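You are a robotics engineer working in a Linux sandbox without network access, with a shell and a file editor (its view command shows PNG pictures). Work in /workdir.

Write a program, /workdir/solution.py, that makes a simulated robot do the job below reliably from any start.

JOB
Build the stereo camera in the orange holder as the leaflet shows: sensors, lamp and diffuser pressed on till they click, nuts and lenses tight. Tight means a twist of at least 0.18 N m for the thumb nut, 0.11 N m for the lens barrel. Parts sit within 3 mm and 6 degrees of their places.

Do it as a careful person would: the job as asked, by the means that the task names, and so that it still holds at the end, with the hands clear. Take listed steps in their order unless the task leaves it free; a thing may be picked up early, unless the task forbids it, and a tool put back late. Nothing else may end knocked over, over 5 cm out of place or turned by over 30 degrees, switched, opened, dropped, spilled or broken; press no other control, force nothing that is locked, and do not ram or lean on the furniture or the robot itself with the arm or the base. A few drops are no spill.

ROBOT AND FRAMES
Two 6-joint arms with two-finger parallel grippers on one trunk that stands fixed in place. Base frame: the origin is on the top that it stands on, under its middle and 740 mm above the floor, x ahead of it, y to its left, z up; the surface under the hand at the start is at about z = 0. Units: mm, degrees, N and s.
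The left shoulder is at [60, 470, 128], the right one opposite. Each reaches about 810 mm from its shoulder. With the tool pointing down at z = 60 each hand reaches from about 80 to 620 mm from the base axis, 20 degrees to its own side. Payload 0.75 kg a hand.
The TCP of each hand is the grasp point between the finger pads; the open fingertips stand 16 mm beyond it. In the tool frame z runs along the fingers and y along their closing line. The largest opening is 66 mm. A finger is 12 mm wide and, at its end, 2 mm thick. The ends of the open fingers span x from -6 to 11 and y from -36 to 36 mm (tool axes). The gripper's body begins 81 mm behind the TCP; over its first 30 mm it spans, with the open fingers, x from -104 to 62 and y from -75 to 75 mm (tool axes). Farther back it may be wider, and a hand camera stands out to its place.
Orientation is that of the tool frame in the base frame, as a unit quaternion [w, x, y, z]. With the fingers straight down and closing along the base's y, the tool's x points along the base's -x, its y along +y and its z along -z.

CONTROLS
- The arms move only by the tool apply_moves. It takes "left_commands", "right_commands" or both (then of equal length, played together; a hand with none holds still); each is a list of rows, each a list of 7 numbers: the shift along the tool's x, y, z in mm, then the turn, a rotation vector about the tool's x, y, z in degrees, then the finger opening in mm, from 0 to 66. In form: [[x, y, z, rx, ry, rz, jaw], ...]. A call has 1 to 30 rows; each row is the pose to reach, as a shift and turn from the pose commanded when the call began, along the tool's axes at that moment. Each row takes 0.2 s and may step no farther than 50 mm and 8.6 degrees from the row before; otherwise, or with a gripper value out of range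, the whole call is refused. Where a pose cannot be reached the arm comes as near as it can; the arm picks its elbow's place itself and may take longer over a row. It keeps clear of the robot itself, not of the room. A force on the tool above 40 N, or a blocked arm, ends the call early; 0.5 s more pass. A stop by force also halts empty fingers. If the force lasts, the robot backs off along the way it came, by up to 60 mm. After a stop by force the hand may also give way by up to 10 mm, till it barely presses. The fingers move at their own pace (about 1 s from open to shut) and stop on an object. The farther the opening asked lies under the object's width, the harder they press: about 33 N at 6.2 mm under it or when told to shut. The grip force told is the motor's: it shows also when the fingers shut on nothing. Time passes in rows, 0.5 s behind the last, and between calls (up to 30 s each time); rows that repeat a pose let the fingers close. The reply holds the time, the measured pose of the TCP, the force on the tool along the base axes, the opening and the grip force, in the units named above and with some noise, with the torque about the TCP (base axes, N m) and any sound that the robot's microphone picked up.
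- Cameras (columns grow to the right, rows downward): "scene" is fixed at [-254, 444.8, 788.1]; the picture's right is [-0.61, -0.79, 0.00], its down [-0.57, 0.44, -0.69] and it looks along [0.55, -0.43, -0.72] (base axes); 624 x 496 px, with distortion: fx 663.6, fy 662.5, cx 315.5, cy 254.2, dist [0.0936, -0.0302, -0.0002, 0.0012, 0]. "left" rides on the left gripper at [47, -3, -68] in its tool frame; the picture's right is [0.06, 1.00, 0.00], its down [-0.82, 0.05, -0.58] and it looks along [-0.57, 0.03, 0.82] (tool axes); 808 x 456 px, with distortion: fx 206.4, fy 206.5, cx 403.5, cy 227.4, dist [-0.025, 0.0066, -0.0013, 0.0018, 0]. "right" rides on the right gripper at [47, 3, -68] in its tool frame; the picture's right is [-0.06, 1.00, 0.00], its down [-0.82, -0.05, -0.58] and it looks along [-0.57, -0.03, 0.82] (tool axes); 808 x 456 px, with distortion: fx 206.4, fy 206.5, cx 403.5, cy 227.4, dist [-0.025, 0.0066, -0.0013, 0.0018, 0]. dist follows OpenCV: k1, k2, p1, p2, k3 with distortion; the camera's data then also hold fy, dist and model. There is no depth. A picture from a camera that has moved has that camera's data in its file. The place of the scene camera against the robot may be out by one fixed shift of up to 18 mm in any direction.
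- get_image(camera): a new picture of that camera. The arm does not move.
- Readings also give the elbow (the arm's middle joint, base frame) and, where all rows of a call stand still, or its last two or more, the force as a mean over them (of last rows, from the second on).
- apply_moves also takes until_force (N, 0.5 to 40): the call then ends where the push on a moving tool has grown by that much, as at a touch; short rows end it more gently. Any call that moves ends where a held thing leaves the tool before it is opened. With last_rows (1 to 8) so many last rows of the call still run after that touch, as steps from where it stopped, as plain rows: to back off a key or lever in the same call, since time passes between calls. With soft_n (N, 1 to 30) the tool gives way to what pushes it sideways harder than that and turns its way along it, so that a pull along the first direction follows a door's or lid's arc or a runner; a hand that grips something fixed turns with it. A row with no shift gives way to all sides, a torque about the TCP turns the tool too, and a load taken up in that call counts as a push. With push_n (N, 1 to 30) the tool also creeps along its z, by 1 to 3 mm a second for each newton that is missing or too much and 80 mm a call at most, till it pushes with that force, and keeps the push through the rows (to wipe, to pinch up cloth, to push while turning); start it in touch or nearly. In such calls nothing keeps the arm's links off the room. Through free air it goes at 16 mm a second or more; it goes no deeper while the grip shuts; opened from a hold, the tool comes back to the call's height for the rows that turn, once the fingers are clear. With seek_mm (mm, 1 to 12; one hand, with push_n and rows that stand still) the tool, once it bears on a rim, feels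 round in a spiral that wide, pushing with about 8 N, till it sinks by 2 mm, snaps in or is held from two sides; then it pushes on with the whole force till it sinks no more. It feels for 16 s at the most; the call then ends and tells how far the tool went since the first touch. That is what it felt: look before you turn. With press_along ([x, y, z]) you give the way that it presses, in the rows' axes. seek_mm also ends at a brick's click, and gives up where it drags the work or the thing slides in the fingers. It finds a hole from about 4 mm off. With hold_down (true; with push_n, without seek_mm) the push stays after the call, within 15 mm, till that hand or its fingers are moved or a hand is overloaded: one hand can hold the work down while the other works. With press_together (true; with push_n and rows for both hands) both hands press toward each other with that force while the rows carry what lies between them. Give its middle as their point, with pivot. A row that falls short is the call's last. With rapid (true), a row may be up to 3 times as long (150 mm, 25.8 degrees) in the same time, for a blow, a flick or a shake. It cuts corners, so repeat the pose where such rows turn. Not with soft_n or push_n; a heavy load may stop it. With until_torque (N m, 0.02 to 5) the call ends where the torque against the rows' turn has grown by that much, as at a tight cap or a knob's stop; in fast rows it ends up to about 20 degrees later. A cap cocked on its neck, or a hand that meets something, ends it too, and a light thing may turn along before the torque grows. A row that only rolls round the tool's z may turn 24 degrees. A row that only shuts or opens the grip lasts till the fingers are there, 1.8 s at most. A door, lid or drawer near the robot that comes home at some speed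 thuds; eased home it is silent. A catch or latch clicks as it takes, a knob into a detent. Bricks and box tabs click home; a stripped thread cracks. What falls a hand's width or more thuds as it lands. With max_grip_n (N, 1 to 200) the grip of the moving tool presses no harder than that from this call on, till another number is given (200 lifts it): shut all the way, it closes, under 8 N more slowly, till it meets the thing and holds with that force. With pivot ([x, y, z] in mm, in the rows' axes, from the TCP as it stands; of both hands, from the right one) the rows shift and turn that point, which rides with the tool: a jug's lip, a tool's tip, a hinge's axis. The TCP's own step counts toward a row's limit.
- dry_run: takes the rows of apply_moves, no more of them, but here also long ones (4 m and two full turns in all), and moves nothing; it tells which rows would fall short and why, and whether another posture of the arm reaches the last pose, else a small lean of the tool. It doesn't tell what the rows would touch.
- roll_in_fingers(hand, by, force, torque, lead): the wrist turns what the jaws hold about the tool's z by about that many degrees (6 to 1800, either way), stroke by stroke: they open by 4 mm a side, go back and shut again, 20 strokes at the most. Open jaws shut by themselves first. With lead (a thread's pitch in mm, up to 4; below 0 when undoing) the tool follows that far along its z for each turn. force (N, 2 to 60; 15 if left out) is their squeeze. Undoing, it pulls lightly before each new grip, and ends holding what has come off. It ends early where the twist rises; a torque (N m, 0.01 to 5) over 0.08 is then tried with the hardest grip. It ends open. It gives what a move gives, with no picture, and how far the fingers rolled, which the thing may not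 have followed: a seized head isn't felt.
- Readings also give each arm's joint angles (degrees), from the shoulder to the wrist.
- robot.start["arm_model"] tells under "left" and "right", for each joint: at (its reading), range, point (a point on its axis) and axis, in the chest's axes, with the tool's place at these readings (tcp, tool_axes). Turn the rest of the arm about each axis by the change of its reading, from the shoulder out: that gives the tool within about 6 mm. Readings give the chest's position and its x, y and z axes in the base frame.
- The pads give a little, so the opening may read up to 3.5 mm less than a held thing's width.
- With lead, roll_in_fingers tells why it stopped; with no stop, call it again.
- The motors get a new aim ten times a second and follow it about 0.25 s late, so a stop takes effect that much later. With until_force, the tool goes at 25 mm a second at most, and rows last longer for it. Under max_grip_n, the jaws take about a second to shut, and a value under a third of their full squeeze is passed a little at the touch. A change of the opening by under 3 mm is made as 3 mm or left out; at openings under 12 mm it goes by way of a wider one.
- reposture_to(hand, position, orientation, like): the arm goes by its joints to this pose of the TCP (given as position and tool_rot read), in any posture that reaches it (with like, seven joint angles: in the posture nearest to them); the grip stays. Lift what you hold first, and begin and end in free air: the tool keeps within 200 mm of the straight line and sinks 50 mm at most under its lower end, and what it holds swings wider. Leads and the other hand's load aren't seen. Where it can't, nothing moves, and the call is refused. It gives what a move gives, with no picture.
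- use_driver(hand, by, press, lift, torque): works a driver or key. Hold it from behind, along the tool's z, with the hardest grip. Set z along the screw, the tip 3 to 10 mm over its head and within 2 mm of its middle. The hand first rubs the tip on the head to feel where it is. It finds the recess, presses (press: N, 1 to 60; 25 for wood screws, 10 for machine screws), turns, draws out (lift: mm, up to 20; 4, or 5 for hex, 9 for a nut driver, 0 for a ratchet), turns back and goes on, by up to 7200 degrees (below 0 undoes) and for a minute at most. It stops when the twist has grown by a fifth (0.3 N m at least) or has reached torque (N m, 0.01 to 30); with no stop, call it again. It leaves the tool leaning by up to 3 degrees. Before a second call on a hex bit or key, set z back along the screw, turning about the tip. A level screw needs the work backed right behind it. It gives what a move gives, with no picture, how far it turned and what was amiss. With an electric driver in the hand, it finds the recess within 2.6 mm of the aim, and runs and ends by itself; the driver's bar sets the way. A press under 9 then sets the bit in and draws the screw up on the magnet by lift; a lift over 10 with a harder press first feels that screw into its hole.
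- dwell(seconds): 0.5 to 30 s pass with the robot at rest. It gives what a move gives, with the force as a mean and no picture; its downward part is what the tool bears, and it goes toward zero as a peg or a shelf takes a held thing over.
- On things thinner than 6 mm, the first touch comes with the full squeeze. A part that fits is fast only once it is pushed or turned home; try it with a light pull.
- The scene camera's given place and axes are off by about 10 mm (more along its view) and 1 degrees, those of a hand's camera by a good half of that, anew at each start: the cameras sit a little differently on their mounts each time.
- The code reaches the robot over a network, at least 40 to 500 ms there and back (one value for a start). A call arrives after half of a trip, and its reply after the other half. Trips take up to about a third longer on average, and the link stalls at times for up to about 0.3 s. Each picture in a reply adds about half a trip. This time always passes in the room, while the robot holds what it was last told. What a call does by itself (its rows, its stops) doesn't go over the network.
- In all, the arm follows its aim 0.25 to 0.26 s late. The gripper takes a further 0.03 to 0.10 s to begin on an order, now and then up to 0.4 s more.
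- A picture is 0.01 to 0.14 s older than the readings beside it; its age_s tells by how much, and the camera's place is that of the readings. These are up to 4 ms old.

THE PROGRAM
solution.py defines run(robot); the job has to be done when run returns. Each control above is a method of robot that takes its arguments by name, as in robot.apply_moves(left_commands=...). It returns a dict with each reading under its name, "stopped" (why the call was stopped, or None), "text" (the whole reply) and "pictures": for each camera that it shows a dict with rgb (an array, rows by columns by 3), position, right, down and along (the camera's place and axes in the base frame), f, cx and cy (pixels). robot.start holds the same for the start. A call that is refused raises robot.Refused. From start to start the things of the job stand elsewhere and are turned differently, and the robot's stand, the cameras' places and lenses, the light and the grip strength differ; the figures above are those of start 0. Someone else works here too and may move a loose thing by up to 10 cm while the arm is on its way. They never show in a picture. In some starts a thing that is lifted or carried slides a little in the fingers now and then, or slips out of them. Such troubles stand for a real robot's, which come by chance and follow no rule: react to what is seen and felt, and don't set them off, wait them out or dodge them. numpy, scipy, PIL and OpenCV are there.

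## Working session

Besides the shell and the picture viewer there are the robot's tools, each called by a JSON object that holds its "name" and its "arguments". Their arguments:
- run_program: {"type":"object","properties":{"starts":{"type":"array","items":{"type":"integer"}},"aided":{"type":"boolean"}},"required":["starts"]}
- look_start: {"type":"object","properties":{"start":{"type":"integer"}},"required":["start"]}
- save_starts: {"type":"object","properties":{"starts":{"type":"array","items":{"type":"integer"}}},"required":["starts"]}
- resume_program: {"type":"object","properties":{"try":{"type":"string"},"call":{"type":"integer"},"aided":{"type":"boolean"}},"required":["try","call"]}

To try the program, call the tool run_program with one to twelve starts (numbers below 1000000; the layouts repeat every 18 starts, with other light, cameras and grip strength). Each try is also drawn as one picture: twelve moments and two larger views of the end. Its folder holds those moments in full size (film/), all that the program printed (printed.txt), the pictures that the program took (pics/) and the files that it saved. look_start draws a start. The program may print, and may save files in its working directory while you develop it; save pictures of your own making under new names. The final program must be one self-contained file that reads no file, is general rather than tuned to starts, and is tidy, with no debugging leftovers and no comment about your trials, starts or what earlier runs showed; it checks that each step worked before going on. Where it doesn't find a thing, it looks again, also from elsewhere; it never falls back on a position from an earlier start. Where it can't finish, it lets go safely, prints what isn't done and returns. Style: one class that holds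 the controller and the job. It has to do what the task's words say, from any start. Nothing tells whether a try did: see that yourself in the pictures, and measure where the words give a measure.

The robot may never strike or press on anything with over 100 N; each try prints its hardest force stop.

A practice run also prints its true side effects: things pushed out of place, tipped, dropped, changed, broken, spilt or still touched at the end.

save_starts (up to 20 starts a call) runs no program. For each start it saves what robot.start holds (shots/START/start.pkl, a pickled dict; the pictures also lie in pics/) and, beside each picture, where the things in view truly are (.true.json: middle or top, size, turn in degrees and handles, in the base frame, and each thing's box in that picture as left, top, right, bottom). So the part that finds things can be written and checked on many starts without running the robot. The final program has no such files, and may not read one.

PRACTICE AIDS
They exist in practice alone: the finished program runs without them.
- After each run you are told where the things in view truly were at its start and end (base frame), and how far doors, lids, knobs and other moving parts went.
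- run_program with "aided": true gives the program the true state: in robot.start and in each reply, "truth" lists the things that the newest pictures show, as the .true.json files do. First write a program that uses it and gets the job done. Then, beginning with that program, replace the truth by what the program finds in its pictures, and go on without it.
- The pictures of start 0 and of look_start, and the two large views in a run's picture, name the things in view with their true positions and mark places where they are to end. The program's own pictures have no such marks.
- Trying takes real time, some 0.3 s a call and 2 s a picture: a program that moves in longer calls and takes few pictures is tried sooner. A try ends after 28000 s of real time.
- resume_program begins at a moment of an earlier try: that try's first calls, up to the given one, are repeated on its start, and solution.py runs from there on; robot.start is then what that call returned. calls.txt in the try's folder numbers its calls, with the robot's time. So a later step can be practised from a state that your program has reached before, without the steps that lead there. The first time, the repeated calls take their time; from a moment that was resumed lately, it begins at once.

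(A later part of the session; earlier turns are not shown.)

```bash
cd /workdir && cat src/d_estimate.py src/e_motion.py
```

```text
# ----------------------------------------------------------------------------------------- the job

# Standard deviations: of an arm's joint zeros and foot, of what these leave unexplained at the tool,
# of the camera's mount, and of a part that stands or is held. The left arm's foot fixes the frame.
ARM_DOUBT = dict(left=[0.01, 2, 2, 2, 2, 2, 0.01, 0.01, 4], right=[2.5, 2, 2, 2, 2, 2, 12, 12, 4])
SWAY_DOUBT = np.array([0.25, 0.25, 0.25, 0.12, 0.12, 0.08])
MOUNT_DOUBT = [0.2, 0.2, 0.3, 0.15, 0.15, 0.1]
STANDING_DOUBT = [40, 40, 0.01, 0.01, 0.01, 25]
HELD_DOUBT = np.array([1.5, 0.5, 1.0, 0.7, 0.7, 1.5])
PUSHED_DOUBT = np.array([0.3, 0.05, 1.2, 0.2, 1.2, 0.1])
SLID_DOUBT = np.array([1.5, 0.5, 3, 1, 4, 1.5])
RELEASED_DOUBT = np.array([1.5, 1.5, 1.5, 1, 1, 2])
SEATED_DOUBT = np.array([0.5, 0.5, 0.15, 0.1, 0.1, 0.4])
THREAD_DOUBT = np.array([0.25, 0.25, 0.8, 0.5, 0.5, 0.01])
PLAY = dict(housing=[0.6, 0.6, 0, 0, 0, 0.3], board=[0.4, 0.4, 0, 0, 0, 0.2], cover=[0.3, 0.3, 0, 0, 0, 0.15])

STIFFNESS = np.array([2.6, 2.6, 2.6, 1, 1, 1]) * 1000
WIGGLE = 1.5
CLEAR_HEIGHT = 115.0
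LEAST_SUPPORT = 0.55

# Places (x, y toward the arm's own side, z, yaw toward that side) from which a hand looks over the table.
OVERVIEW = [(440, 300, 230, 0), (250, 230, 250, 0), (50, 240, 250, 0)]
SECOND_LOOKS = [(470, 440, 210, 20), (270, 450, 210, 0), (300, 90, 210, -30), (170, 120, 210, -70), (20, 290, 210, -80),
                (400, 220, 220, -60), (330, 330, 210, 80)]
PARKING = (230, 400, 190, 0)

# How a part is held: the fingertips' height over its underside, its width there, and the tool's yaws to it.
Grip = namedtuple("Grip", "tips width yaws")
ALL_ROUND = range(0, 360, 15)
LEANS = (0, 8, -8, 15, -15, 22, -22, 30, -30)
GRIPS = dict(housing=Grip(3.2, 54, (0, 180)), board=Grip(4.5, 24, (90, 270)), sensor=Grip(3.5, 21.5, (0, 90, 180, 270)),
             cover=Grip(6, 54, (0, 180)), nut=Grip(3.2, 24.5, ALL_ROUND), lens=Grip(13, 27, ALL_ROUND),
             lamp=Grip(4, 17.5, ALL_ROUND), diffuser=Grip(3.2, 18, ALL_ROUND))

# The leaflet's steps: what goes on what, where, from what height over its seat it is guided, at what
# height its catch or thread begins, and the twist in N m that makes it tight.
Step = namedtuple("Step", "kind onto places height entry fixing catch twist", defaults=(0, 0))
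STEPS = [Step(HOUSING, HOLDER, (0,), 8, 9, "lay"),
         Step(BOARD, HOUSING, (0,), 16, 31, "lay"),
         Step(SENSOR, BOARD, (OPTIC_X, -OPTIC_X), 1.6, 4, "click", 1.2),
         Step(COVER, HOUSING, (0,), 14.3, 32.7, "lay"),
         Step(NUT, COVER, (STUD_X, -STUD_X), 23.2, 9.5, "screw", 4.6, 0.18),
         Step(LENS, COVER, (OPTIC_X, -OPTIC_X), 23.2, 5, "screw", 2.5, 0.11),
         Step(LAMP, COVER, (0,), 23.2, 5.6, "click", 2.4),
         Step(DIFFUSER, LAMP, (0,), 16, 5, "click", 1.5)]
PITCH = 0.8
STROKE = 150.0
ATTEMPTS = 10

SEARCH = [(0, 0), (0, 0), (0.9, 0), (-0.9, 0), (0, 0.9), (0, -0.9), (1.6, 0), (-1.6, 0)]

Fit = namedtuple("Fit", "state doubt support")
Job = namedtuple("Job", "arm part carrier seat step")


class CameraBuilder:
    """Controls both arms and does the job.

    Arms, cameras and parts are nodes of one tree: each has a carrier (None for the table), a base
    pose on it, and a slot in one vector of small corrections that the hand cameras' pictures refine.
    """

    def __init__(self, robot):
        self.robot = robot
        self.state, self.doubt = np.zeros(0), np.zeros((0, 0))
        self.arms = [self.make_arm(hand) for hand in HANDS]
        self.holder = self.make_node(HOLDER)
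        self.parts = [self.make_node(kind) for kind in
                      (HOUSING, BOARD, SENSOR, SENSOR, COVER, NUT, NUT, LENS, LENS, LAMP, DIFFUSER)]
        self.leaflet = self.make_node(LEAFLET)
        self.decoys, self.faults, self.clicks = [], [], 0
        self.note(robot.start)

    # ------------------------------------------------------------------------- where things are

    def make_node(self, kind=None, carrier=None, base=None, doubt=STANDING_DOUBT):
        slot = np.arange(len(doubt)) + len(self.state)
        self.state = np.r_[self.state, np.zeros(len(doubt))]
        self.doubt = block_diag(self.doubt, np.diag(np.square(doubt)))
        return SimpleNamespace(kind=kind, carrier=carrier, base=base, slot=slot, chain=None, score=0.0)

    def make_arm(self, hand):
        start = self.robot.start
        arm = self.make_node(doubt=ARM_DOUBT[hand])
        arm.hand, arm.gains = hand, colour_gains(start["pictures"][hand])
        arm.chain = make_chain(start["arm_model"][hand], np.array(start["chest position"]))
        arm.joints = read_joints(arm.chain, start, hand)
        arm.aim = arm.looked_from = forward(arm.chain, arm.joints)[0]
        arm.bias, arm.drag, arm.adrift, arm.oriented = np.zeros(6), np.zeros(6), True, False
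        arm.jaw = arm.width = min(start[hand + "_width"], 66.0)
        given = inv(arm.aim) @ camera_pose(start["pictures"][hand])
        mount = fit_mount([(make_view(start["pictures"][hand], arm.gains, given, arm.width), arm.width)], given)
        arm.tool = self.make_node(None, arm, np.eye(4), SWAY_DOUBT)
        arm.camera = self.make_node(None, arm.tool, mount, MOUNT_DOUBT)
        return arm

    def attach(self, node, carrier, base, doubt):
        """Forgets where a node was and takes it to be at the base pose on its carrier."""
        node.carrier, node.base = carrier, base
        self.state[node.slot] = 0
        self.doubt[node.slot] = self.doubt[:, node.slot] = 0
        self.doubt[node.slot, node.slot] = np.square(doubt)

    def stir(self):
        """Allows for a touch having shifted the built parts within their play, and a held one in the fingers."""
        for part in self.parts:
            if self.is_built(part):
                self.doubt[part.slot, part.slot] += np.square(PLAY.get(part.kind.name, 0))
            elif self.hand_of(part):
                self.loosen_hold(part, PUSHED_DOUBT)

    def locate(self, node, state):
        """A node's pose in the base frame, and how it shifts and turns with each correction."""
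        if node is None:
            return np.eye(4), np.zeros((6, len(state)))
        error = state[node.slot]
        outer, rates = self.locate(node.carrier, state)
        if node.chain:
            pose, rates[:, node.slot[:6]] = forward(node.chain, node.joints + error[:6])
            rates[:3, node.slot[6:]] = np.eye(3)
            return upright(*error[6:]) @ pose, rates
        pose = outer @ node.base @ as_pose(error)
        rates[:3] += np.cross(rates[3:].T, pose[:3, 3] - outer[:3, 3]).T * RAD
        rates[:3, node.slot[:3]] = rates[3:, node.slot[3:]] = (outer @ node.base)[:3, :3]
        return pose, rates

    def pose(self, node):
        return self.locate(node, self.state)[0]

    def picture(self, arm):
        """A new view from the arm's camera."""
        picture = self.robot.get_image(camera=arm.hand)["pictures"][arm.hand]
        return self.view_of(arm, picture)

    def view_of(self, arm, picture):
        """The view in a picture just taken. The sway known from the last one fades with the way since."""
        here = forward(arm.chain, arm.joints)[0]
        kept = 0.9 * np.exp(-norm(pose_gap(here, arm.looked_from) / [200, 200, 200, 60, 60, 60]))
        slot, arm.looked_from = arm.tool.slot, here
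        self.state[slot] *= kept
        self.doubt[slot] *= kept
        self.doubt[:, slot] *= kept
        self.doubt[slot, slot] += (1 - kept ** 2) * SWAY_DOUBT ** 2
        return make_view(picture, arm.gains, arm.camera.base, arm.width)

    def measure(self, arm, view, nodes, state, reach):
        """Finds the edges of the nodes' solids in a view, near where the state puts them."""
        camera, camera_rates = self.locate(arm.camera, state)
        located = [self.locate(node, state) for node in nodes]
        pieces = [(k, piece, inv(camera) @ located[k][0]) for k, node in enumerate(nodes) for piece in node.kind.solids]
        drawn = [(k, piece, *outline(piece, pose)) for k, piece, pose in pieces
                 if piece.colour and (piece.colour != ANY or reach <= 3)]
        points, normals = (np.vstack([entry[column] for entry in drawn]) for column in (2, 3))
        group = np.repeat(np.arange(len(drawn)), [len(entry[2]) for entry in drawn])
        shown = (points[:, 2] > 15) & (np.abs(points[:, 0]) < 2.1 * points[:, 2]) & in_sight(view, project(view, points))
        shown &= points @ camera[2, :3] < -0.4 * norm(points, axis=1)
        for _, piece, pose in pieces:
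            shown[shown] = ~hidden_by(piece, pose, points[shown])
        points, normals, group = points[shown], normals[shown], group[shown]
        if len(points) == 0:
            return None
        owner = np.array([entry[0] for entry in drawn])[group]
        spots, slopes = mapped(camera, points), edge_slopes(view, points, normals) @ camera[:3, :3].T
        rates = -edge_rates(spots - camera[:3, 3], slopes) @ camera_rates
        for k, (pose, own_rates) in enumerate(located):
            rates[owner == k] += edge_rates(spots[owner == k] - pose[:3, 3], slopes[owner == k]) @ own_rates
        reach = np.clip(1.5 + 4 * np.sqrt((rates @ self.doubt * rates).sum(1)), 2, reach)
        colours = np.array([entry[1].colour for entry in drawn], np.float32)[group]
        scale = view.focal[0] / points[:, 2]
        sizes = np.array([entry[1].reach for entry in drawn])[group] * scale
        distance, strength = find_edges(view, points, normals, colours, np.clip(0.8 * sizes, 2, reach))
        return SimpleNamespace(points=points, owner=owner, group=group, rates=rates, reach=reach,
                               distance=distance, sharp=strength > 5, blur=0.3 + 0.12 * scale)

    def fit(self, arm, view, nodes, state):
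        """Refines all corrections from a view, starting at the given state; nothing is kept yet.

        Each solid counts as a few measurements only, and may look a little larger or smaller than it is.
        The support of a node is the share of its visible outline that lies on an edge.
        """
        count, firmness = len(state), inv(self.doubt)
        for reach in (26, 18, 12, 8, 5, 3, 2, 2):
            edges = self.measure(arm, view, nodes, state, reach)
            if edges is None:
                return Fit(self.state, self.doubt, np.zeros(len(nodes)))
            _, group, sizes = np.unique(edges.group, return_inverse=True, return_counts=True)
            rates = np.hstack([edges.rates, np.eye(len(sizes))[group]])
            prior = block_diag(firmness, np.eye(len(sizes)) / 0.3 ** 2)
            pull = np.r_[firmness @ (self.state - state), np.zeros(len(sizes))]
            share, step = edges.sharp * np.minimum(0.6, 10 / sizes)[group], np.zeros(len(prior))
            for _ in range(4):
                weight = share * trust(edges.distance - rates @ step, np.maximum(edges.blur, (edges.reach - 1) / 2.5))
                matrix = prior + rates.T @ (rates * weight[:, None])
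                step = np.linalg.solve(matrix, pull + rates.T @ (weight * edges.distance))
            state = state + step[:count]
        on_edge = edges.sharp & (np.abs(edges.distance - edges.rates @ step[:count]) < 2.6 * edges.blur)
        support = np.bincount(edges.owner, on_edge, len(nodes)) / np.maximum(np.bincount(edges.owner, None, len(nodes)), 12)
        doubt = inv(matrix)[:count, :count]
        return Fit(state, (doubt + doubt.T) / 2, support)

    # ---------------------------------------------------------------------------- moving an arm

    def note(self, reply):
        self.reply = reply
        self.clicks += "snap" in str(reply.get("heard"))
        for arm in self.arms:
            arm.joints = read_joints(arm.chain, reply, arm.hand)
            arm.width = reply[arm.hand + "_width"]

    def call(self, control, **arguments):
        self.note(getattr(self.robot, control)(**arguments))
        return self.reply

    def joints_for(self, arm, pose):
        """Joint readings at which the tool truly has the pose, or None if it is out of reach."""
        error = self.state[arm.slot]
        joints = reach(arm.chain, upright(*-error[6:]) @ pose @ inv(as_pose(self.state[arm.tool.slot])))
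        return None if joints is None else joints - error[:6]

    def pose_at(self, arm, joints):
        error = self.state[arm.slot]
        return upright(*error[6:]) @ forward(arm.chain, joints + error[:6])[0] @ as_pose(self.state[arm.tool.slot])

    def send(self, arm, aims, **options):
        """Plays commanded tool poses, one a row. Tells whether all of them were played.

        A stop puts the command about where the arm stands.
        """
        for first in range(0, len(aims), 30):
            batch = aims[first:first + 30]
            rows = [[*map(float, as_six(inv(arm.aim) @ aim)), float(arm.jaw)] for aim in batch]
            reply = self.call("apply_moves", **{arm.hand + "_commands": rows}, **options)
            arm.aim = batch[-1]
            if reply["stopped"] or any("out of reach" in key for key in reply):
                arm.aim, arm.adrift = forward(arm.chain, arm.joints)[0], True
                return False
        return True

    def aim_for(self, arm, joints):
        return forward(arm.chain, joints - droop(arm.chain, joints) + arm.bias)[0]

    def regain_aim(self, arm):
        """Commands the pose that the arm stands in outright, so that the command is known again."""
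        aim = self.aim_for(arm, arm.joints)
        x, y, z, w = map(float, Rotation.from_matrix(aim[:3, :3]).as_quat())
        like = np.zeros(7)
        like[arm.chain.used] = arm.joints
        try:
            self.call("reposture_to", hand=arm.hand, position=aim[:3, 3].tolist(), orientation=[w, x, y, z],
                      like=like.tolist())
        except self.robot.Refused:
            return
        arm.aim, arm.adrift = aim, False

    def follow(self, arm, path):
        """Moves through joint angles, one set a row, leading each moving joint by its friction.

        Each move corrects the joints' offsets and frictions by a share of what they missed.
        """
        path = np.array(path)
        ways = np.diff(path, axis=0, prepend=[arm.joints])
        ways = np.sign(ways) * (np.abs(ways).sum(0) > 0.08)
        led = [joints + (stickiness(arm.chain, joints) + arm.drag) * way for joints, way in zip(path, ways)]
        if not self.send(arm, in_rows(arm.aim, [self.aim_for(arm, joints) for joints in [*led, led[-1], led[-1], path[-1]]])):
            return False
        missed = 0.1 * np.clip(path[-1] - arm.joints, -0.25, 0.25)
        arm.bias = np.clip(arm.bias + missed * np.abs(ways[-1]), -0.5, 0.5)
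        arm.drag = np.clip(arm.drag + missed * ways[-1], -0.15, 0.2)
        return True

    def glide(self, arm, pose, pace):
        """Moves the tool along a straight line, by about the pace in each row."""
        start = self.pose(arm.tool)
        count = int(norm(pose_gap(pose, start) / [1, 1, 1, 0.4, 0.4, 0.4]) / pace) + 2
        path = [self.joints_for(arm, between(start, pose, k / count)) for k in range(1, count + 1)]
        path = list(itertools.takewhile(lambda joints: joints is not None, path))
        return bool(path) and self.follow(arm, path) and len(path) == count

    def nudge(self, arm, pose, across=0.6, up=1.0, yaw=0.6, tries=4):
        """Brings the tool to a pose close by, within the given tolerances. Tells whether it got there.

        A joint that has stayed short of its goal is sent that much beyond it.
        """
        goal, beyond = self.joints_for(arm, pose), np.zeros(6)
        for attempt in range(tries + 1):
            gap, start = pose_gap(pose, self.pose(arm.tool)), arm.joints
            if norm(gap[:2]) < across and abs(gap[2]) < up and abs(gap[5]) < yaw:
                return True
            if goal is None or attempt == tries or not self.follow(arm, [(start + goal) / 2, goal + beyond]):
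                return False
            short = goal - arm.joints
            beyond = np.where(short * (goal - start) > 0, beyond + np.clip(0.7 * short, -0.3, 0.3), 0)
        return False

    def bearing_down(self, arm, joints, force):
        """The command under which the arm, held at the joint angles, pushes straight down with the force."""
        return self.aim_for(arm, joints - forward(arm.chain, joints)[1][2] / RAD * force / STIFFNESS)

    def obstacles(self, ignored=()):
        """Face planes, in the base frame, of all that the hand has to keep clear of."""
        planes = [piece.planes for piece in FIXTURES]
        for node in [self.leaflet, self.holder, *self.parts]:
            if node.base is not None and not self.hand_of(node) and not any(node is other for other in ignored):
                into = inv(self.pose(node))
                planes += [piece.planes @ into for piece in node.kind.solids if piece.reach > 9]
        return planes

    def hand_of(self, part):
        return next((arm for arm in self.arms if part.carrier is arm.tool), None)

    def held_by(self, arm):
        return next((part for part in self.parts if part.carrier is arm.tool), None)

    def hull_of(self, arm):
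        """Points on the hand and on the underside of what it holds, in the tool's frame."""
        part, points = self.held_by(arm), hand_points(arm.jaw if arm.jaw > 0 else arm.width)
        if part is None:
            return points
        length, width, _ = part.kind.size
        underside = [[x, side * width / 2, 0] for x in np.linspace(-length / 2, length / 2, 7) for side in ENDS]
        return np.vstack([points, mapped(inv(self.pose(arm.tool)) @ self.pose(part), np.array(underside))])

    def within_reach(self, arm, pose, radius=600.0):
        """The pose, drawn toward the shoulder to the given radius and as far as it takes to reach it."""
        pose, foot = pose.copy(), arm.chain.points[0, :2]
        way = pose[:2, 3] - foot
        for distance in np.arange(min(radius, norm(way)), 0, -10):
            pose[:2, 3] = foot + way * distance / norm(way)
            if self.joints_for(arm, pose) is not None:
                return pose
        return None

    def above(self, arm, pose, height):
        """The pose raised toward the height, as far as the arm reaches."""
        poses = (raised(pose, rise) for rise in np.arange(height - pose[2, 3], 0, -8))
        return next((higher for higher in poses if self.joints_for(arm, higher) is not None), pose)

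    def routes(self, arm, goal):
        """Ways to the goal as joint angles at their corners: up, across and down, ever more roundabout."""
        start = self.pose(arm.tool)
        low = max(CLEAR_HEIGHT, min(start[2, 3], goal[2, 3]))
        if norm(pose_gap(goal, start)[[0, 1, 5]]) < 30:
            yield [self.joints_for(arm, goal)]
        for height, radius in ((low, 600), (low, 420), (low + 50, 320), (low + 100, 240)):
            ends = [self.above(arm, pose, height) for pose in (start, goal)]
            inner = [self.within_reach(arm, raised(pose, max(height - pose[2, 3], 0)), radius) for pose in ends]
            corners = [self.joints_for(arm, pose) for pose in (ends[0], *inner, ends[1], goal) if pose is not None]
            yield [joints for joints in corners if joints is not None]

    def travel(self, arm, goal):
        """Takes the hand to a pose by the first way that keeps clear of everything."""
        if self.joints_for(arm, goal) is None:
            return False
        if arm.adrift:
            self.regain_aim(arm)
        obstacles, hull, best = self.obstacles(), self.hull_of(arm), (-np.inf, None)
        wanted = min(20, *(clearance(obstacles, mapped(pose, hull)) - 2 for pose in (self.pose(arm.tool), goal)))
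        for corners in self.routes(arm, goal):
            path = joint_path(arm.chain, [arm.joints, *corners])
            room = clearance(obstacles, np.vstack([mapped(self.pose_at(arm, joints), hull) for joints in path]))
            if room > best[0]:
                best = room, path
            if room >= wanted:
                break
        return self.follow(arm, best[1])

    def set_jaw(self, arm, opening):
        arm.jaw = opening
        self.send(arm, [arm.aim])
```

```bash
cd /workdir && cat src/f_find.py src/g_pick.py src/h_place.py
```

```text
    # ---------------------------------------------------------------------------- finding things

    def look(self, arm, wanted=(), view=None, state=None, least=LEAST_SUPPORT):
        """Fits the assembly, what the hand holds and the wanted parts to a view; gives each one's support.

        The fit is kept only if all wanted parts are where it puts them.
        """
        view = view or self.picture(arm)
        nodes = [node for node in [self.holder, *self.parts] if node.base is not None and (
            self.is_built(node) or node.carrier is arm.tool or any(node is other for other in wanted))]
        fit = self.fit(arm, view, nodes, self.state if state is None else state)
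        for node, support in zip(nodes, fit.support):
            node.support = support
        if any(node.support < least for node in wanted):
            return False
        self.state, self.doubt = fit.state, fit.doubt
        return True

    def is_built(self, node):
        return node is self.holder or node.carrier is not None and self.is_built(node.carrier)

    def sight_holder(self, arm, view):
        """Looks for the holder in a view and, if it is there, learns the arm's errors from it."""
        found = sightings(chart_of(view, self.pose(arm.camera)), HOLDER)
        if not found or found[0].score < 0.8 or found[0].seen < 0.7:
            return
        first, state = self.holder.base is None, self.state.copy()
        if first:
            self.attach(self.holder, None, found[0].pose, STANDING_DOUBT)
        x, y, *_, yaw = as_six(inv(self.holder.base) @ found[0].pose)
        state[self.holder.slot] = x, y, 0, 0, 0, wrapped(yaw, 180)
        if self.look(arm, [self.holder], view, state, least=0.8):
            arm.oriented = True
        elif first:
            self.holder.base = None

    def is_plausible(self, chart, kind, pose):
        """Whether a loose part could stand at the pose and be seen there."""
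        spot = pose[None, :3, 3] + [0, 0, 5]
        fixed = [piece.planes for piece in FIXTURES] + [HOLDER.solids[0].planes @ inv(self.pose(self.holder))]
        behind = self.leaflet.base is not None and hidden_by(
            LEAFLET.solids[0], upright(*-chart.eye) @ self.leaflet.base, spot - chart.eye)[0]
        known = any(name == kind.name and norm(place - spot) < 20 for name, place in self.decoys)
        near = pose[0, 3] > -60 and min(radius_of(arm.chain, pose) for arm in self.arms) < 700
        return clearance(fixed, spot) > 4 and near and not behind and not known

    def take_stock(self, chart):
        """Updates from a chart where the loose parts stand."""
        loose = [part for part in self.parts if part.carrier is None]
        for part in loose:
            if part.base is not None and is_bare(chart, part.kind, self.pose(part)):
                part.base, part.score = None, 0.0
        kinds = {part.kind.name: part.kind for part in loose}.values()
        found = [(sighting, kind) for kind in kinds for sighting in sightings(chart, kind)
                 if self.is_plausible(chart, kind, sighting.pose)]
        updated = []
        for sighting, kind in sorted(found, key=lambda entry: -entry[0].score):
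            near = [part for part in loose if part.base is not None and norm(
                (self.pose(part) - sighting.pose)[:2, 3]) < (max(40, kind.size[0] / 2) if part.kind is kind else 22)]
            same = [part for part in near if part.kind is kind]
            rivals = [part for part in near if part.kind is not kind]
            part = min(same or [part for part in loose if part.kind is kind], key=lambda part: part.score)
            needed = max([part.score - 0.12 * bool(same), *(rival.score for rival in rivals)])
            if sighting.score > needed and not any(part is other for other in updated):
                for rival in rivals:
                    rival.base, rival.score = None, 0.0
                self.attach(part, None, sighting.pose, STANDING_DOUBT)
                part.score = sighting.score
                updated.append(part)

    def side_pose(self, arm, x, y, z, yaw):
        side = np.sign(arm.chain.points[0, 1])
        return self.within_reach(arm, pointing_down(x, y * side, z, yaw * side))

    def survey(self):
        """Finds the holder, the leaflet and the parts, and learns both arms' errors on the way."""
        shots = []
        for stop in [None, *OVERVIEW, *SECOND_LOOKS]:
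            if len(shots) > 2 * len(OVERVIEW) and all(arm.oriented for arm in self.arms):
                break
            for arm in self.arms:
                if stop:
                    self.travel(arm, self.side_pose(arm, *stop))
                view = self.picture(arm) if stop else self.view_of(arm, self.robot.start["pictures"][arm.hand])
                self.sight_holder(arm, view)
                shots.append((arm, view, arm.joints))
        if self.holder.base is None:
            return False
        charts = [chart_of(view, self.pose_at(arm, joints) @ arm.camera.base) for arm, view, joints in shots]
        leaflet = find_leaflet(charts)
        if leaflet.score > 0.2:
            self.attach(self.leaflet, None, leaflet.pose, STANDING_DOUBT)
        for chart in charts:
            self.take_stock(chart)
        return True

    def make_room(self, arm):
        """Takes the other hand out of the way."""
        for other in self.arms:
            parking = self.side_pose(other, *PARKING)
            if other is not arm and norm((self.pose(other.tool) - parking)[:3, 3]) > 60:
                self.travel(other, parking)

    def viewpoint(self, arm, pose, height, setback):
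        """A clear pose from which the camera looks down on a place, near the hand's present yaw."""
        obstacles, hull, present = self.obstacles(), self.hull_of(arm), yaw_of(self.pose(arm.tool))
        offsets = [(-setback - back, aside) for back, aside in ((0, 0), (45, 0), (0, 60), (0, -60), (95, 0))]
        for rise, offset, change in itertools.product((0, 40, 90), offsets, (0, 30, -30, 60, -60, 90, -90, 135, -135, 180)):
            goal = self.within_reach(arm, upright(*pose[:2, 3], height + rise, present + change) @ pointing_down(*offset))
            if goal is not None and clearance(obstacles, mapped(goal, hull)) > 25 and abs(self.joints_for(arm, goal)[5]) < 140:
                return goal
        return None

    def inspect(self, arm, part):
        """Looks at a loose part from above and measures its pose. Tells whether it was there."""
        low = 170 if part.kind.size[0] > 50 else CLEAR_HEIGHT
        for height, setback in ((low, 15), (low + 40, 80)):
            goal = self.viewpoint(arm, self.pose(part), height, setback)
            if goal is None or not self.travel(arm, goal):
                continue
            view = self.picture(arm)
            part.score = 0.0
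            self.take_stock(chart_of(view, self.pose(arm.camera)))
            if part.base is None:
                return False
            for twist in (0, 30, 30) if part.kind is SENSOR else (0,):
                self.attach(part, None, self.pose(part) @ upright(yaw=twist), STANDING_DOUBT)
                if self.look(arm, [part], view, least=LEAST_SUPPORT if part.score else 0.8):
                    return True
        self.decoys.append((part.kind.name, self.pose(part)[:3, 3]))
        part.base, part.score = None, 0.0
        return False

    # --------------------------------------------------------------------------- taking a part

    def easiest(self, arm, kind, grasps, ignored, least_room):
        """Of tool poses that hold a part, the one that is clearest and easiest for the arm; None if none will do."""
        obstacles, hull, options = self.obstacles(ignored), hand_points(min(GRIPS[kind.name].width + 14, 66)), []
        for grasp in grasps:
            room = clearance(obstacles, mapped(grasp, hull))
            joints = self.joints_for(arm, raised(grasp, kind.size[2] + 15)) if room > least_room else None
            if joints is not None and self.joints_for(arm, grasp) is not None:
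                rolling = 0.03 * abs(joints[5] - arm.joints[5]) + 0.02 * abs(joints[5])
                straining = 0.3 * (180 - tilt_of(grasp)) + 0.3 * max(45 - joints[2], 0)
                options.append((min(room, 20) - rolling - straining, grasp))
        return max(options, key=lambda option: option[0])[1] if options else None

    def choose_grasp(self, arm, kind, pose, ignored=(), least_room=1.0, leans=(0,)):
        """The best tool pose for holding a part that has the pose, or None if the arm has none."""
        grip = GRIPS[kind.name]
        grasps = [pose @ pointing_down(0, 0, grip.tips + 0.1 * abs(lean), yaw) @ as_pose([0, 0, 0, 0, lean, 0]) @ upright(z=-TIP)
                  for yaw, lean in itertools.product(grip.yaws, leans)]
        return self.easiest(arm, kind, grasps, ignored, least_room)

    def pick(self, arm, part, leans=(0,)):
        """Takes a part that was just measured off the table. Tells whether the hand holds it."""
        grip = GRIPS[part.kind.name]
        grasp = self.choose_grasp(arm, part.kind, self.pose(part), [part], leans=leans)
        if grasp is None:
            return False
        on_part, rise = inv(self.pose(part)) @ grasp, part.kind.size[2] + 12 if part.kind is not BOARD else 25
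        arm.jaw = min(grip.width + 14, 66)
        if not self.travel(arm, raised(grasp, rise)):
            return False
        if not self.look(arm, [part]):
            return False
        grasp = self.pose(part) @ on_part
        self.nudge(arm, raised(grasp, rise), across=1.5, up=5, yaw=2, tries=2)
        self.glide(arm, raised(grasp, 0.5), pace=6)
        if self.nudge(arm, grasp, across=1.0, up=1.3, yaw=1.5, tries=3) or self.nudge(arm, grasp, across=1.8, up=2.3, yaw=3):
            self.set_jaw(arm, 0)
        if not -4.5 < arm.width - grip.width < 2.5:
            self.let_go(arm, grip.width + 14)
            return False
        hold = self.hold_of(arm, part)
        pitch = turn_vector(hold[:3, :3] @ on_part[:3, :3])[1]
        self.attach_to_hand(arm, part, as_pose([hold[0, 3], 0, hold[2, 3], 0, pitch, 0]) @ frame(inv(on_part)[:3, :3]))
        self.glide(arm, self.above(arm, self.pose(arm.tool), 60), pace=8)
        return True

    def attach_to_hand(self, arm, part, hold, doubt=HELD_DOUBT):
        self.attach(part, arm.tool, hold, np.full(6, 0.01))
        self.loosen_hold(part, doubt)

    def loosen_hold(self, part, doubt):
        """Adds to the doubt about a held part, along the tool's axes."""
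        along = block_diag(part.base[:3, :3], part.base[:3, :3])
        spread = doubt * [1, 1, 1, 1, 1, bool(part.kind.period)]
        self.doubt[np.ix_(part.slot, part.slot)] += along.T @ np.diag(spread ** 2) @ along

    def hold_of(self, arm, part):
        return inv(self.pose(arm.tool)) @ self.pose(part)

    def holds(self, arm):
        """Whether the fingers are still shut on the part that they took."""
        return arm.width > GRIPS[self.held_by(arm).kind.name].width - 8

    def check_hold(self, arm, part):
        """Measures how a part lies in the fingers, anew if it has slid. Tells whether it is still held."""
        if not self.holds(arm):
            return False
        view = self.picture(arm)
        if self.look(arm, [part], view, least=0.7):
            return True
        hold = self.hold_of(arm, part)
        tries = [(part.support + 0.05, hold, HELD_DOUBT)]
        for slide, pitch in itertools.product((0, 5, -4), (0, 7, -7)):
            guess = as_pose([0, 0, slide + TIP, 0, pitch, 0]) @ upright(z=-TIP) @ hold
            self.attach_to_hand(arm, part, guess, SLID_DOUBT)
            tries.append((self.fit(arm, view, [part], self.state).support[0] - 0.003 * len(tries), guess, SLID_DOUBT))
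        support, guess, doubt = max(tries, key=lambda entry: entry[0])
        self.attach_to_hand(arm, part, *((guess, doubt) if support > 0.45 else (hold, HELD_DOUBT)))
        self.look(arm, [part], view, least=0.4)
        return True

    def let_go(self, arm, opening):
        """Opens the fingers and draws them straight up."""
        self.set_jaw(arm, min(opening, 66))
        here = self.pose(arm.tool)
        self.glide(arm, self.above(arm, here, max(here[2, 3] + 35, 90)), pace=8)

    # -------------------------------------------------------------------------- setting a part on

    def seat_for(self, arm, part, carrier, spot):
        """How the held part is best turned on a spot of its carrier; None if the arm can't set it there."""
        hold, place = self.hold_of(arm, part), self.pose(carrier) @ spot
        grasps = [place @ upright(yaw=yaw) @ inv(hold) for yaw in range(0, 360, part.kind.period or 15)]
        grasp = self.easiest(arm, part.kind, grasps, [part], -1.5)
        return None if grasp is None else spot @ inv(place) @ grasp @ hold

    def goal_for(self, job, rise):
        """The tool's pose at which the held part is right over its seat."""
        return raised(self.pose(job.carrier) @ job.seat, rise) @ inv(self.hold_of(job.arm, job.part))

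    def misfit(self, job):
        """The part's pose as seen from its seat."""
        return inv(self.pose(job.carrier) @ job.seat) @ self.pose(job.part)

    def height_over(self, job):
        """How far the higher end of the part is over its seat."""
        pose = self.misfit(job)
        return pose[2, 3] + abs(pose[2, 0]) * min(job.part.kind.size[0] / 2, STUD_X)

    def bear_down(self, arm, force):
        """Pushes straight down with the force, then eases off. Gives the force that was read."""
        joints = arm.joints
        sinking = np.linalg.solve(forward(arm.chain, joints)[1], [0, 0, -1, 0, 0, 0])
        lead = stickiness(arm.chain, joints) * np.sign(sinking) * [0, 1, 1, 0, 1, 0]
        shares = [*np.arange(3, force, 4), force, force, force]
        whole = self.send(arm, in_rows(arm.aim, [self.bearing_down(arm, joints + lead, share) for share in shares]))
        felt = self.reply[arm.hand + "_wrist_force"][2] if whole else np.inf
        self.send(arm, in_rows(arm.aim, [self.bearing_down(arm, arm.joints, 1)]))
        self.stir()
        return felt

    def wiggle_down(self, arm, pose, twisting):
        """Lowers the tool to a pose and circles it there from the wrist, so that what has caught slips in."""
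        start, goal = arm.joints, self.joints_for(arm, pose)
        if goal is None:
            return
        lead = stickiness(arm.chain, goal) * np.sign(goal - start) * [0, 1, 1, 0, 1, 0]
        path = [start + (goal - start) * k / 7 + lead for k in range(1, 8)]
        for k, size in enumerate([*np.linspace(0.6, WIGGLE, 16), 0.8 * WIGGLE, 0.6 * WIGGLE, 0.4 * WIGGLE, 0.2 * WIGGLE, 0]):
            circling = np.array([0, 0, 0, np.cos(1.15 * k), np.sin(1.15 * k), twisting * 0.7 * np.sin(1.7 * k)])
            path.append(goal + lead * [0, 1, 1, 0, 0, 0] + size * circling)
        self.send(arm, in_rows(arm.aim, [self.aim_for(arm, joints) for joints in path]))
        self.stir()

    def lower(self, job):
        """Brings the held part over its seat and down into its guides, trying round about if it catches on them."""
        arm, part, entry, clicks = job.arm, job.part, job.step.entry, self.clicks
        is_long = part.kind.size[0] > 50
        for offset in SEARCH:
            aimed = job._replace(seat=job.seat @ upright(*offset))
            self.glide(arm, self.goal_for(aimed, entry + 5), pace=5)
            if not self.check_hold(arm, part):
                return False
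            self.nudge(arm, self.goal_for(aimed, entry + 4.5), across=0.55, up=2.5, yaw=0.35 if is_long else 1.5, tries=3)
            self.wiggle_down(arm, self.goal_for(aimed, max(entry - 10, job.step.catch - 2.5)), is_long)
            held = self.check_hold(arm, part)
            if self.clicks > clicks or held and self.height_over(job) < max(entry - 4, (entry + job.step.catch) / 2):
                return True
        return False

    def free_spots(self, part, arms):
        """Clear places on the table at which each of the arms can hold the part, the nearest first."""
        length, width, _ = part.kind.size
        body = np.array([[x, y, 4] for x in np.linspace(-length / 2, length / 2, 13) for y in (-width / 2, 0, width / 2)])
        obstacles, spots = self.obstacles([part]), []
        for x, y, yaw in itertools.product(range(60, 440, 15), range(-300, 301, 15), range(0, 180, 30) if length > width else [0]):
            spot = upright(x, y, 0, yaw)
            stretch = max(radius_of(arm.chain, spot) for arm in arms)
            room = clearance(obstacles, mapped(spot, body)) if 300 < stretch < 575 and norm([x, y]) > 165 else 0
            if room > 6:
                spots.append((stretch - 2 * min(room, 30), spot))
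        for _, spot in sorted(spots, key=lambda entry: entry[0]):
            if all(self.choose_grasp(arm, part.kind, spot, [part], 2.5) is not None for arm in arms):
                yield spot

    def put_down(self, arm):
        """Stands what the hand holds on a clear place of the table, for both arms to reach if there is one."""
        part = self.held_by(arm)
        for spot in itertools.chain(self.free_spots(part, self.arms), self.free_spots(part, [arm])):
            job = Job(arm, part, None, self.seat_for(arm, part, None, spot), None)
            if job.seat is not None and self.travel(arm, self.goal_for(job, 35)) or not self.holds(arm):
                break
        else:
            return
        self.check_hold(arm, part)
        if self.holds(arm):
            self.glide(arm, self.goal_for(job, -1.5), pace=4)
            self.bear_down(arm, 4)
        self.leave_behind(arm)

    def leave_behind(self, arm):
        """Lets go of a part, or of where it was, and takes it to stand on the table below."""
        part = self.held_by(arm)
        place = self.pose(part)
        self.attach(part, None, upright(*place[:2, 3], 0, yaw_of(place)), STANDING_DOUBT)
        self.let_go(arm, GRIPS[part.kind.name].width + 14)
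```

```bash
cd /workdir && cat src/i_fix.py src/j_job.py; cat dev/wrap.py dev/full.py dev/edit.py
```

```text
    # ----------------------------------------------------------------------------- fixing a part

    def lay(self, job):
        """Takes a part that is in its guides down to its seat. Tells whether it got there."""
        for _ in range(3):
            self.glide(job.arm, self.goal_for(job, -1), pace=3)
            self.bear_down(job.arm, 4)
            if not self.check_hold(job.arm, job.part):
                return False
            if self.height_over(job) < 2.5:
                return True
            self.wiggle_down(job.arm, self.goal_for(job, -2), True)
        return False

    def press(self, job, clicks):
        """Presses a part that is on its plug, ever harder, till it clicks. Tells whether it did."""
        for force in (5, 9, 12, 15, 18):
            if self.clicks > clicks or self.bear_down(job.arm, force) > 33:
                break
        return self.clicks > clicks

    def roll(self, arm, angle, pace=22, **options):
        """Rolls the wrist clockwise by the angle. Tells whether it went all the way."""
        count = int(abs(angle) / pace) + 1
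        return self.send(arm, [arm.aim @ upright(yaw=angle * k / count) for k in range(1, count + 1)], **options)

    def room_to_roll(self, arm):
        """How far the wrist is from the end of a clockwise stroke."""
        return STROKE + arm.joints[5] * arm.chain.axes[5, 2]

    def grip_anew(self, job, room, looking):
        """Opens, rolls back till there is the room to roll, and grips a part on its thread in line with it."""
        arm, part, grip = job.arm, job.part, GRIPS[job.part.kind.name]
        self.set_jaw(arm, grip.width + 10)
        if arm.adrift:
            self.regain_aim(arm)
        self.roll(arm, min(self.room_to_roll(arm) - room, 0))
        if looking:
            self.stir()
            self.doubt[part.slot[2], part.slot[2]] += 0.6 ** 2
            self.look(arm)
        axis = self.pose(job.carrier) @ job.seat
        rise = np.clip(self.misfit(job)[2, 3], 0, job.step.entry)
        grasp = axis @ pointing_down(0, 0, rise + grip.tips + TIP, yaw_of(inv(axis) @ self.pose(arm.tool)))
        self.nudge(arm, grasp, across=1.3, up=2.0, yaw=5, tries=3)
        self.set_jaw(arm, 0)
        return abs(arm.width - grip.width) < 3.5

    def run_down(self, job):
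        """One stroke. Gives the angle turned and whether the part still turned freely."""
        room = self.room_to_roll(job.arm)
        free = self.roll(job.arm, room, until_torque=0.1)
        angle = room - self.room_to_roll(job.arm)
        job.part.base = raised(job.part.base, -min(PITCH * angle / 360, max(self.misfit(job)[2, 3], 0)))
        return angle, free

    def tighten(self, job):
        """Twists a part slowly till it withstands more than is asked, and a little on. Tells whether it did."""
        tight = not self.roll(job.arm, 36, pace=2.5, until_torque=1.1 * job.step.twist)
        if tight:
            self.roll(job.arm, 10, pace=3)
        return tight

    def screw(self, job):
        """Turns a part that sits on its thread down, stroke by stroke. Tells whether it ends tight.

        A part that binds while it is still high is turned back and started anew.
        """
        arm, step = job.arm, job.step
        self.attach(job.part, job.carrier, raised(job.seat, step.catch), THREAD_DOUBT)
        needed, turned, free = 360 * step.catch / PITCH, 0.0, True
        for stroke in range(int(needed / STROKE) + 8):
            if stroke or tilt_of(self.pose(arm.tool)) < 177.5:
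                room, looking = 2 * STROKE if free else 60, stroke % 3 == 1 or not free
                if not (self.grip_anew(job, room, looking) or self.grip_anew(job, room, True)):
                    return False
            high = self.misfit(job)[2, 3] > 0.6 * step.catch
            if free:
                if stroke == 0 or high and turned > 0.6 * needed:
                    self.bear_down(arm, 3)
                angle, free = self.run_down(job)
                turned += angle
            elif high and turned < 0.7 * needed:
                self.roll(arm, -90)
                free = True
            elif self.tighten(job):
                return True
            else:
                free = turned < 0.9 * needed
        return False

    # ------------------------------------------------------------------------------- the whole job

    def search(self, kind):
        """Looks over the table from more and more places till a part of the kind turns up."""
        missed = next((place for name, place in reversed(self.decoys) if name == kind.name), np.zeros(3))
        for arm in sorted(self.arms, key=lambda arm: norm(arm.chain.points[0] - missed)):
            stops = [self.side_pose(arm, *stop) for stop in OVERVIEW + SECOND_LOOKS]
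            for stop in sorted(stops, key=lambda stop: norm(stop[:3, 3] - missed)):
                if self.loose(kind):
                    return
                self.make_room(arm)
                if self.travel(arm, stop):
                    self.take_stock(chart_of(self.picture(arm), self.pose(arm.camera)))
        if not self.loose(kind):
            self.decoys.clear()

    def loose(self, kind):
        return [part for part in self.parts if part.kind is kind and part.carrier is None and part.base is not None]

    def can_take(self, arm, part, leans=(0,)):
        return self.choose_grasp(arm, part.kind, self.pose(part), [part], leans=leans) is not None

    def fetch(self, arm, part, leans=(0,)):
        self.make_room(arm)
        arm.jaw = 66
        return self.inspect(arm, part) and self.pick(arm, part, leans)

    def bring_near(self, part):
        """Moves a part to where both arms can take it straight from above."""
        arms = sorted(self.arms, key=lambda arm: radius_of(arm.chain, self.pose(part)))
        arm = next((arm for arm in arms if self.can_take(arm, part, LEANS)), arms[0])
        if self.fetch(arm, part, LEANS):
            self.put_down(arm)

    def is_seated(self, job):
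        """Whether the last look showed the part in its place."""
        misfit = self.misfit(job)
        return job.part.support > 0.35 and norm(misfit[:2, 3]) < 3 and self.height_over(job) < 3 and tilt_of(misfit) < 6

    def release(self, job):
        """Lets go of a part on its seat. Tells whether it is then seen to stay there."""
        arm, part = job.arm, job.part
        self.attach(part, job.carrier, job.seat @ self.misfit(job), RELEASED_DOUBT)
        self.let_go(arm, GRIPS[part.kind.name].width + 12)
        self.stir()
        self.look(arm)
        for height in (130, 170):
            goal = None if self.is_seated(job) else self.viewpoint(arm, self.pose(part), height, height - 110)
            if goal is not None and self.travel(arm, goal):
                self.attach(part, job.carrier, job.seat, RELEASED_DOUBT)
                self.look(arm)
        if not self.is_seated(job):
            self.attach(part, None, self.pose(part), STANDING_DOUBT)
            return False
        x, y, *_, yaw = as_six(self.misfit(job))
        self.attach(part, job.carrier, job.seat @ upright(*np.clip([x, y], -1, 1), 0, np.clip(yaw, -3, 3)), SEATED_DOUBT)
        return True

    def install(self, arm, part, step, carrier, spot):
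        """Takes the held part to its place and fixes it there. Tells whether it did."""
        if not self.check_hold(arm, part):
            return False
        job, clicks = Job(arm, part, carrier, self.seat_for(arm, part, carrier, spot), step), self.clicks
        if job.seat is None or not self.travel(arm, self.goal_for(job, step.entry + 25)):
            return False
        if not self.check_hold(arm, part) or not self.lower(job):
            return False
        if step.fixing != "screw":
            return (self.lay(job) if step.fixing == "lay" else self.press(job, clicks)) and self.release(job)
        tight, seated = self.screw(job), self.release(job)
        if seated and not tight:
            self.faults.append(f"a {part.kind.name} is in place but did not prove tight")
        return seated

    def attempt(self, step, carrier, spot):
        """Finds a part for a step, and installs it or hands it on to the better arm. Tells whether it is installed."""
        self.empty_hands()
        self.search(step.kind)
        target = self.pose(carrier) @ spot
        arms = [arm for arm in self.arms if self.choose_grasp(arm, step.kind, target) is not None]
        options = [(max(radius_of(arm.chain, target), 500) - 45 * self.can_take(arm, part), arm, part)
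                   for arm, part in itertools.product(arms, self.loose(step.kind))]
        if not options:
            return False
        _, arm, part = min(options, key=lambda option: option[0] + 0.01 * radius_of(option[1].chain, target))
        if self.can_take(arm, part):
            return self.fetch(arm, part) and self.install(arm, part, step, carrier, spot)
        self.bring_near(part)
        return False

    def carry_out(self, step, place):
        """Gets one part of a step into its place, trying anew after each mishap. Tells whether it did."""
        carrier = next(node for node in [self.holder, *self.parts] if node.kind is step.onto)
        return any(self.attempt(step, carrier, upright(place, 0, step.height)) for _ in range(ATTEMPTS))

    def empty_hands(self):
        for arm in self.arms:
            if self.held_by(arm) and self.holds(arm):
                self.glide(arm, self.above(arm, self.pose(arm.tool), CLEAR_HEIGHT), pace=6)
                self.put_down(arm)
            elif self.held_by(arm):
                self.leave_behind(arm)

    def stand_clear(self):
        self.empty_hands()
        for arm in self.arms:
            self.set_jaw(arm, max(arm.jaw, min(arm.width + 12, 66)))
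            self.travel(arm, self.side_pose(arm, *PARKING))

    def build(self):
        """Does the leaflet's steps in their order, clears the hands away and says how it went."""
        left = [(step, place) for step in STEPS for place in step.places]
        try:
            if self.survey():
                while left and self.carry_out(*left[0]):
                    left.pop(0)
        except (self.robot.Refused, np.linalg.LinAlgError) as error:
            self.faults.append(f"the work was broken off ({error})")
        self.stand_clear()
        self.faults += [f"a {step.kind.name} is not in place" for step, _ in left]
        print("Not done: " + "; ".join(self.faults) + "." if self.faults else "The camera is built.")


def run(robot):
    CameraBuilder(robot).build()


# ================= development wrapper =================
import pickle, time, os, glob, io, sys
np.set_printoptions(precision=2, suppress=True, linewidth=220)
KINDS = {k.name: k for k in list(globals().values()) if isinstance(k, Kind)}
class Pk(pickle.Pickler):
    def persistent_id(s, o):
        if isinstance(o, Kind): return ('kind', o.name)
        if isinstance(o, Chain): return ('chain', tuple(o))
        if isinstance(o, Chart): return ('none', 0)
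        if isinstance(o, Step): return ('step', STEPS.index(o))
class Up(pickle.Unpickler):
    def persistent_load(s, p): return KINDS[p[1]] if p[0] == 'kind' else STEPS[p[1]] if p[0] == 'step' else Chain(*p[1]) if p[0] == 'chain' else None
class Spy:
    def __init__(s, robot, n=0): s.r = robot; s.n = n; s.start = robot.start; s.Refused = robot.Refused; s.truth = robot.start.get('truth'); s.f = open('log.txt', 'w'); s.t = 0
    def __getattr__(s, name):
        def f(**k):
            r = getattr(s.r, name)(**k); s.n += 1; s.truth = r.get('truth') or s.truth; s.t = r.get('time_s', s.t)
            if name == 'get_image': s.pic = r['pictures'][k['camera']]
            else:
                known = ('position', 'tool_rot', 'wrist_force', 'ft_torque', 'width', 'finger_force', 'joint angles', 'elbow', 'mean force', 'axes', 'time_s', 'stopped', 'text', 'pictures', 'truth', 'z of', 'so far', 'z of', 'travel')
                ex = {a: b for a, b in r.items() if not a.endswith(known)}
                if [a for a in ex if 'allow' not in a] or r.get('stopped'): s.log('   *', name, (r.get('stopped') or '')[:110], {a: b for a, b in ex.items() if 'stopped' not in a and 'allow' not in a})
            return r
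        return f
    def log(s, *a): print(f'{s.n} {s.t:.0f}s', *a, file=s.f, flush=True)
class Dev(CameraBuilder):
    def __init__(s, robot, mark=None):
        if mark:
            s.__dict__.update(Up(open('/workdir/runs/' + mark, 'rb')).load()); s.robot = Spy(robot, s.calls); s.note(robot.start)
        else: CameraBuilder.__init__(s, Spy(robot))
        s.log = s.robot.log; s.records = []
    def mark(s, name):
        s.calls = s.robot.n
        Pk(open(f'{s.robot.n}.pkl', 'wb')).dump({k: v for k, v in s.__dict__.items() if k not in ('robot', 'log', 'records', 'job')}); s.log('MARK', name)
    def fit(s, arm, view, nodes, state):
        F = CameraBuilder.fit(s, arm, view, nodes, state); cam = s.locate(arm.camera, F.state)[0]
        if len(nodes) == 1 and nodes[0].carrier is arm.tool: return F
        s.log('  fit', arm.hand[0], 'd', pose_gap(s.locate(arm.tool, F.state)[0], s.pose(arm.tool)).round(1), *[f'{n.kind.name[:4]}:{q:.2f}' for n, q in zip(nodes, F.support) if q > 0 or n.carrier is arm.tool])
        e = s.measure(arm, view, nodes, F.state, 2)
        rec = dict(n=s.robot.n, hand=arm.hand, rgb=np.clip(view.rgb, 0, 255).astype(np.uint8), view=(view.focal, view.centre, view.distortion, np.packbits(view.covered)), joints=arm.joints, tool=s.locate(arm.tool, F.state)[0], cam=cam, sway=F.state[arm.tool.slot],
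                   items=[(n.kind.name, inv(cam) @ s.locate(n, F.state)[0], q) for n, q in zip(nodes, F.support)], truth=s.robot.truth,
                   dots=None if e is None else (project(view, e.points), e.sharp & (np.abs(e.distance) < 1)))
        pickle.dump(rec, open(f'fit{s.robot.n:04d}.pkl', 'wb'))
        return F
    def follow(s, arm, path):
        q0, c0, b = arm.joints.copy(), inverse(arm.chain, arm.aim, arm.joints), np.zeros(6)
        r = CameraBuilder.follow(s, arm, path)
        pickle.dump(dict(n=s.robot.n, hand=arm.hand, q0=q0, c0=c0, bias=b, path=np.array(path), q=arm.joints, c=inverse(arm.chain, arm.aim, arm.joints), ok=r, by=sys._getframe(1).f_code.co_name,
                         held=s.held_by(arm) and s.held_by(arm).kind.name, chain=tuple(arm.chain), F=s.reply[arm.hand+'_wrist_force']), open('moves.pkl', 'ab'))
        return r
    def trace(s, tag, job=None):
        job = job or s.job; s.log('  ', tag, as_six(s.misfit(job)).round(1), s.state_of(job.arm))
    def wiggle_down(s, *a): s.trace('hover'); CameraBuilder.wiggle_down(s, *a); s.trace('wiggled')
    def lower(s, job):
        s.job = job; s.mark('high ' + job.part.kind.name); r = CameraBuilder.lower(s, job); s.trace(f'lowered {r}'); s.truth(job.part.kind.name); return r
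    def carry_out(s, step, place):
        s.task = [(t, p) for t in STEPS for p in t.places].index((step, place)); s.mark(f'task {s.task} {step.kind.name}'); return CameraBuilder.carry_out(s, step, place)
    def release(s, job):
        s.trace('release'); r = CameraBuilder.release(s, job); s.truth(job.part.kind.name); return r
    def is_seated(s, job):
        r = CameraBuilder.is_seated(s, job); s.log('  seated', r, job.part.kind.name, round(job.part.support, 2), as_six(s.misfit(job)).round(1)); return r
    def run_down(s, job):
        s.log('  from tool', (inv(s.pose(job.carrier) @ job.seat) @ s.pose(job.arm.tool))[:3, 3].round(1), s.state_of(job.arm))
        r = CameraBuilder.run_down(s, job); s.log('  stroke', round(r[0]), r[1], s.twist_on(job.arm), 'h', s.misfit(job)[2, 3].round(1), 'tool', (inv(s.pose(job.carrier) @ job.seat) @ s.pose(job.arm.tool))[:3, 3].round(1), s.state_of(job.arm)); return r
    def twist_on(s, arm): return s.reply[arm.hand + '_ft_torque'][2]
    def tighten(s, job):
        s.truth(job.part.kind.name); a = s.room_to_roll(job.arm); h = s.misfit(job)[2, 3].round(1); t = (inv(s.pose(job.carrier) @ job.seat) @ s.pose(job.arm.tool))[:3, 3].round(1)
        r = CameraBuilder.tighten(s, job); s.log('  tighten', r, 'by', round(a - s.room_to_roll(job.arm)), s.twist_on(job.arm), 'h', h, 'tool', t, s.state_of(job.arm)); return r
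    def truth(s, name): s.robot.truth and s.log('   truth', *[f"{t['centre'][:2]}z{t['foot_top_z'][0]} {t['yaw']} t{t['tilt']}".replace('.0', '') for t in s.robot.truth if name in t['name']])
    def check_hold(s, arm, part):
        h = s.hold_of(arm, part); b = part.base; s.quiet = 0; r = CameraBuilder.check_hold(s, arm, part)
        if part.base is not b or not r: s.log('  SLID', r, pose_gap(s.hold_of(arm, part), h).round(1), 'w', arm.width)
        return r
    def state_of(s, arm):
        r = s.reply; h = arm.hand
        return f"F{np.array(r[h+'_wrist_force']).round()} w{arm.width} g{r[h+'_finger_force']}"
def traced(name):
    def f(s, *a, **k):
        r = getattr(CameraBuilder, name)(s, *a, **k); arm = a[0] if a and hasattr(a[0], 'hand') else None; ex = []
        for x in a[1:] if arm else a:
            if isinstance(x, np.ndarray) and x.shape == (4, 4) and arm: ex += [x[:3, 3].round(), 'gap', pose_gap(x, s.pose(arm.tool)).round(1)]
            elif isinstance(x, (Job, Step)): pass
            elif hasattr(x, 'kind'): ex += [x.kind.name, None if x.base is None else as_six(inv(s.pose(x.carrier)) @ s.pose(x) if x.carrier is None or s.is_built(x) else inv(s.pose(x)) @ s.pose(x.carrier) @ np.diag([-1, 1, -1, 1])).round(1)]
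            elif isinstance(x, Kind): ex += [x.name]
            elif isinstance(x, (int, float)): ex += [round(x, 1)]
        s.log(name, arm.hand[0] if arm else '', *ex, '->', r if isinstance(r, (bool, np.bool_, type(None), float, str, int)) else '.', s.state_of(arm) if arm and name not in ('travel', 'inspect') else ''); return r
    setattr(Dev, name, f)
for name in 'travel inspect pick survey install bring_near put_down leave_behind lay press screw bear_down'.split():
    if hasattr(CameraBuilder, name): traced(name)
def run(robot):
    import traceback
    c = Dev(robot)
    try: c.build(); c.log('END')
    except Exception: c.log('CRASH', traceback.format_exc()[-1500:]); print('DEV CRASH')
def sub(f,*pairs):
    s=open('/workdir/'+(f if '/' in f else 'src/'+f)).read()
    for a,b in zip(pairs[::2],pairs[1::2]):
        assert s.count(a)==1,(f,a,s.count(a))
        s=s.replace(a,b)
    open('/workdir/'+(f if '/' in f else 'src/'+f),'w').write(s)
def cut(f,a,b,new):
    s=open('/workdir/'+(f if '/' in f else 'src/'+f)).read(); i=s.index(a); j=s.index(b,i+1) if b else len(s)
    open('/workdir/'+(f if '/' in f else 'src/'+f),'w').write(s[:i]+new+s[j:])
```

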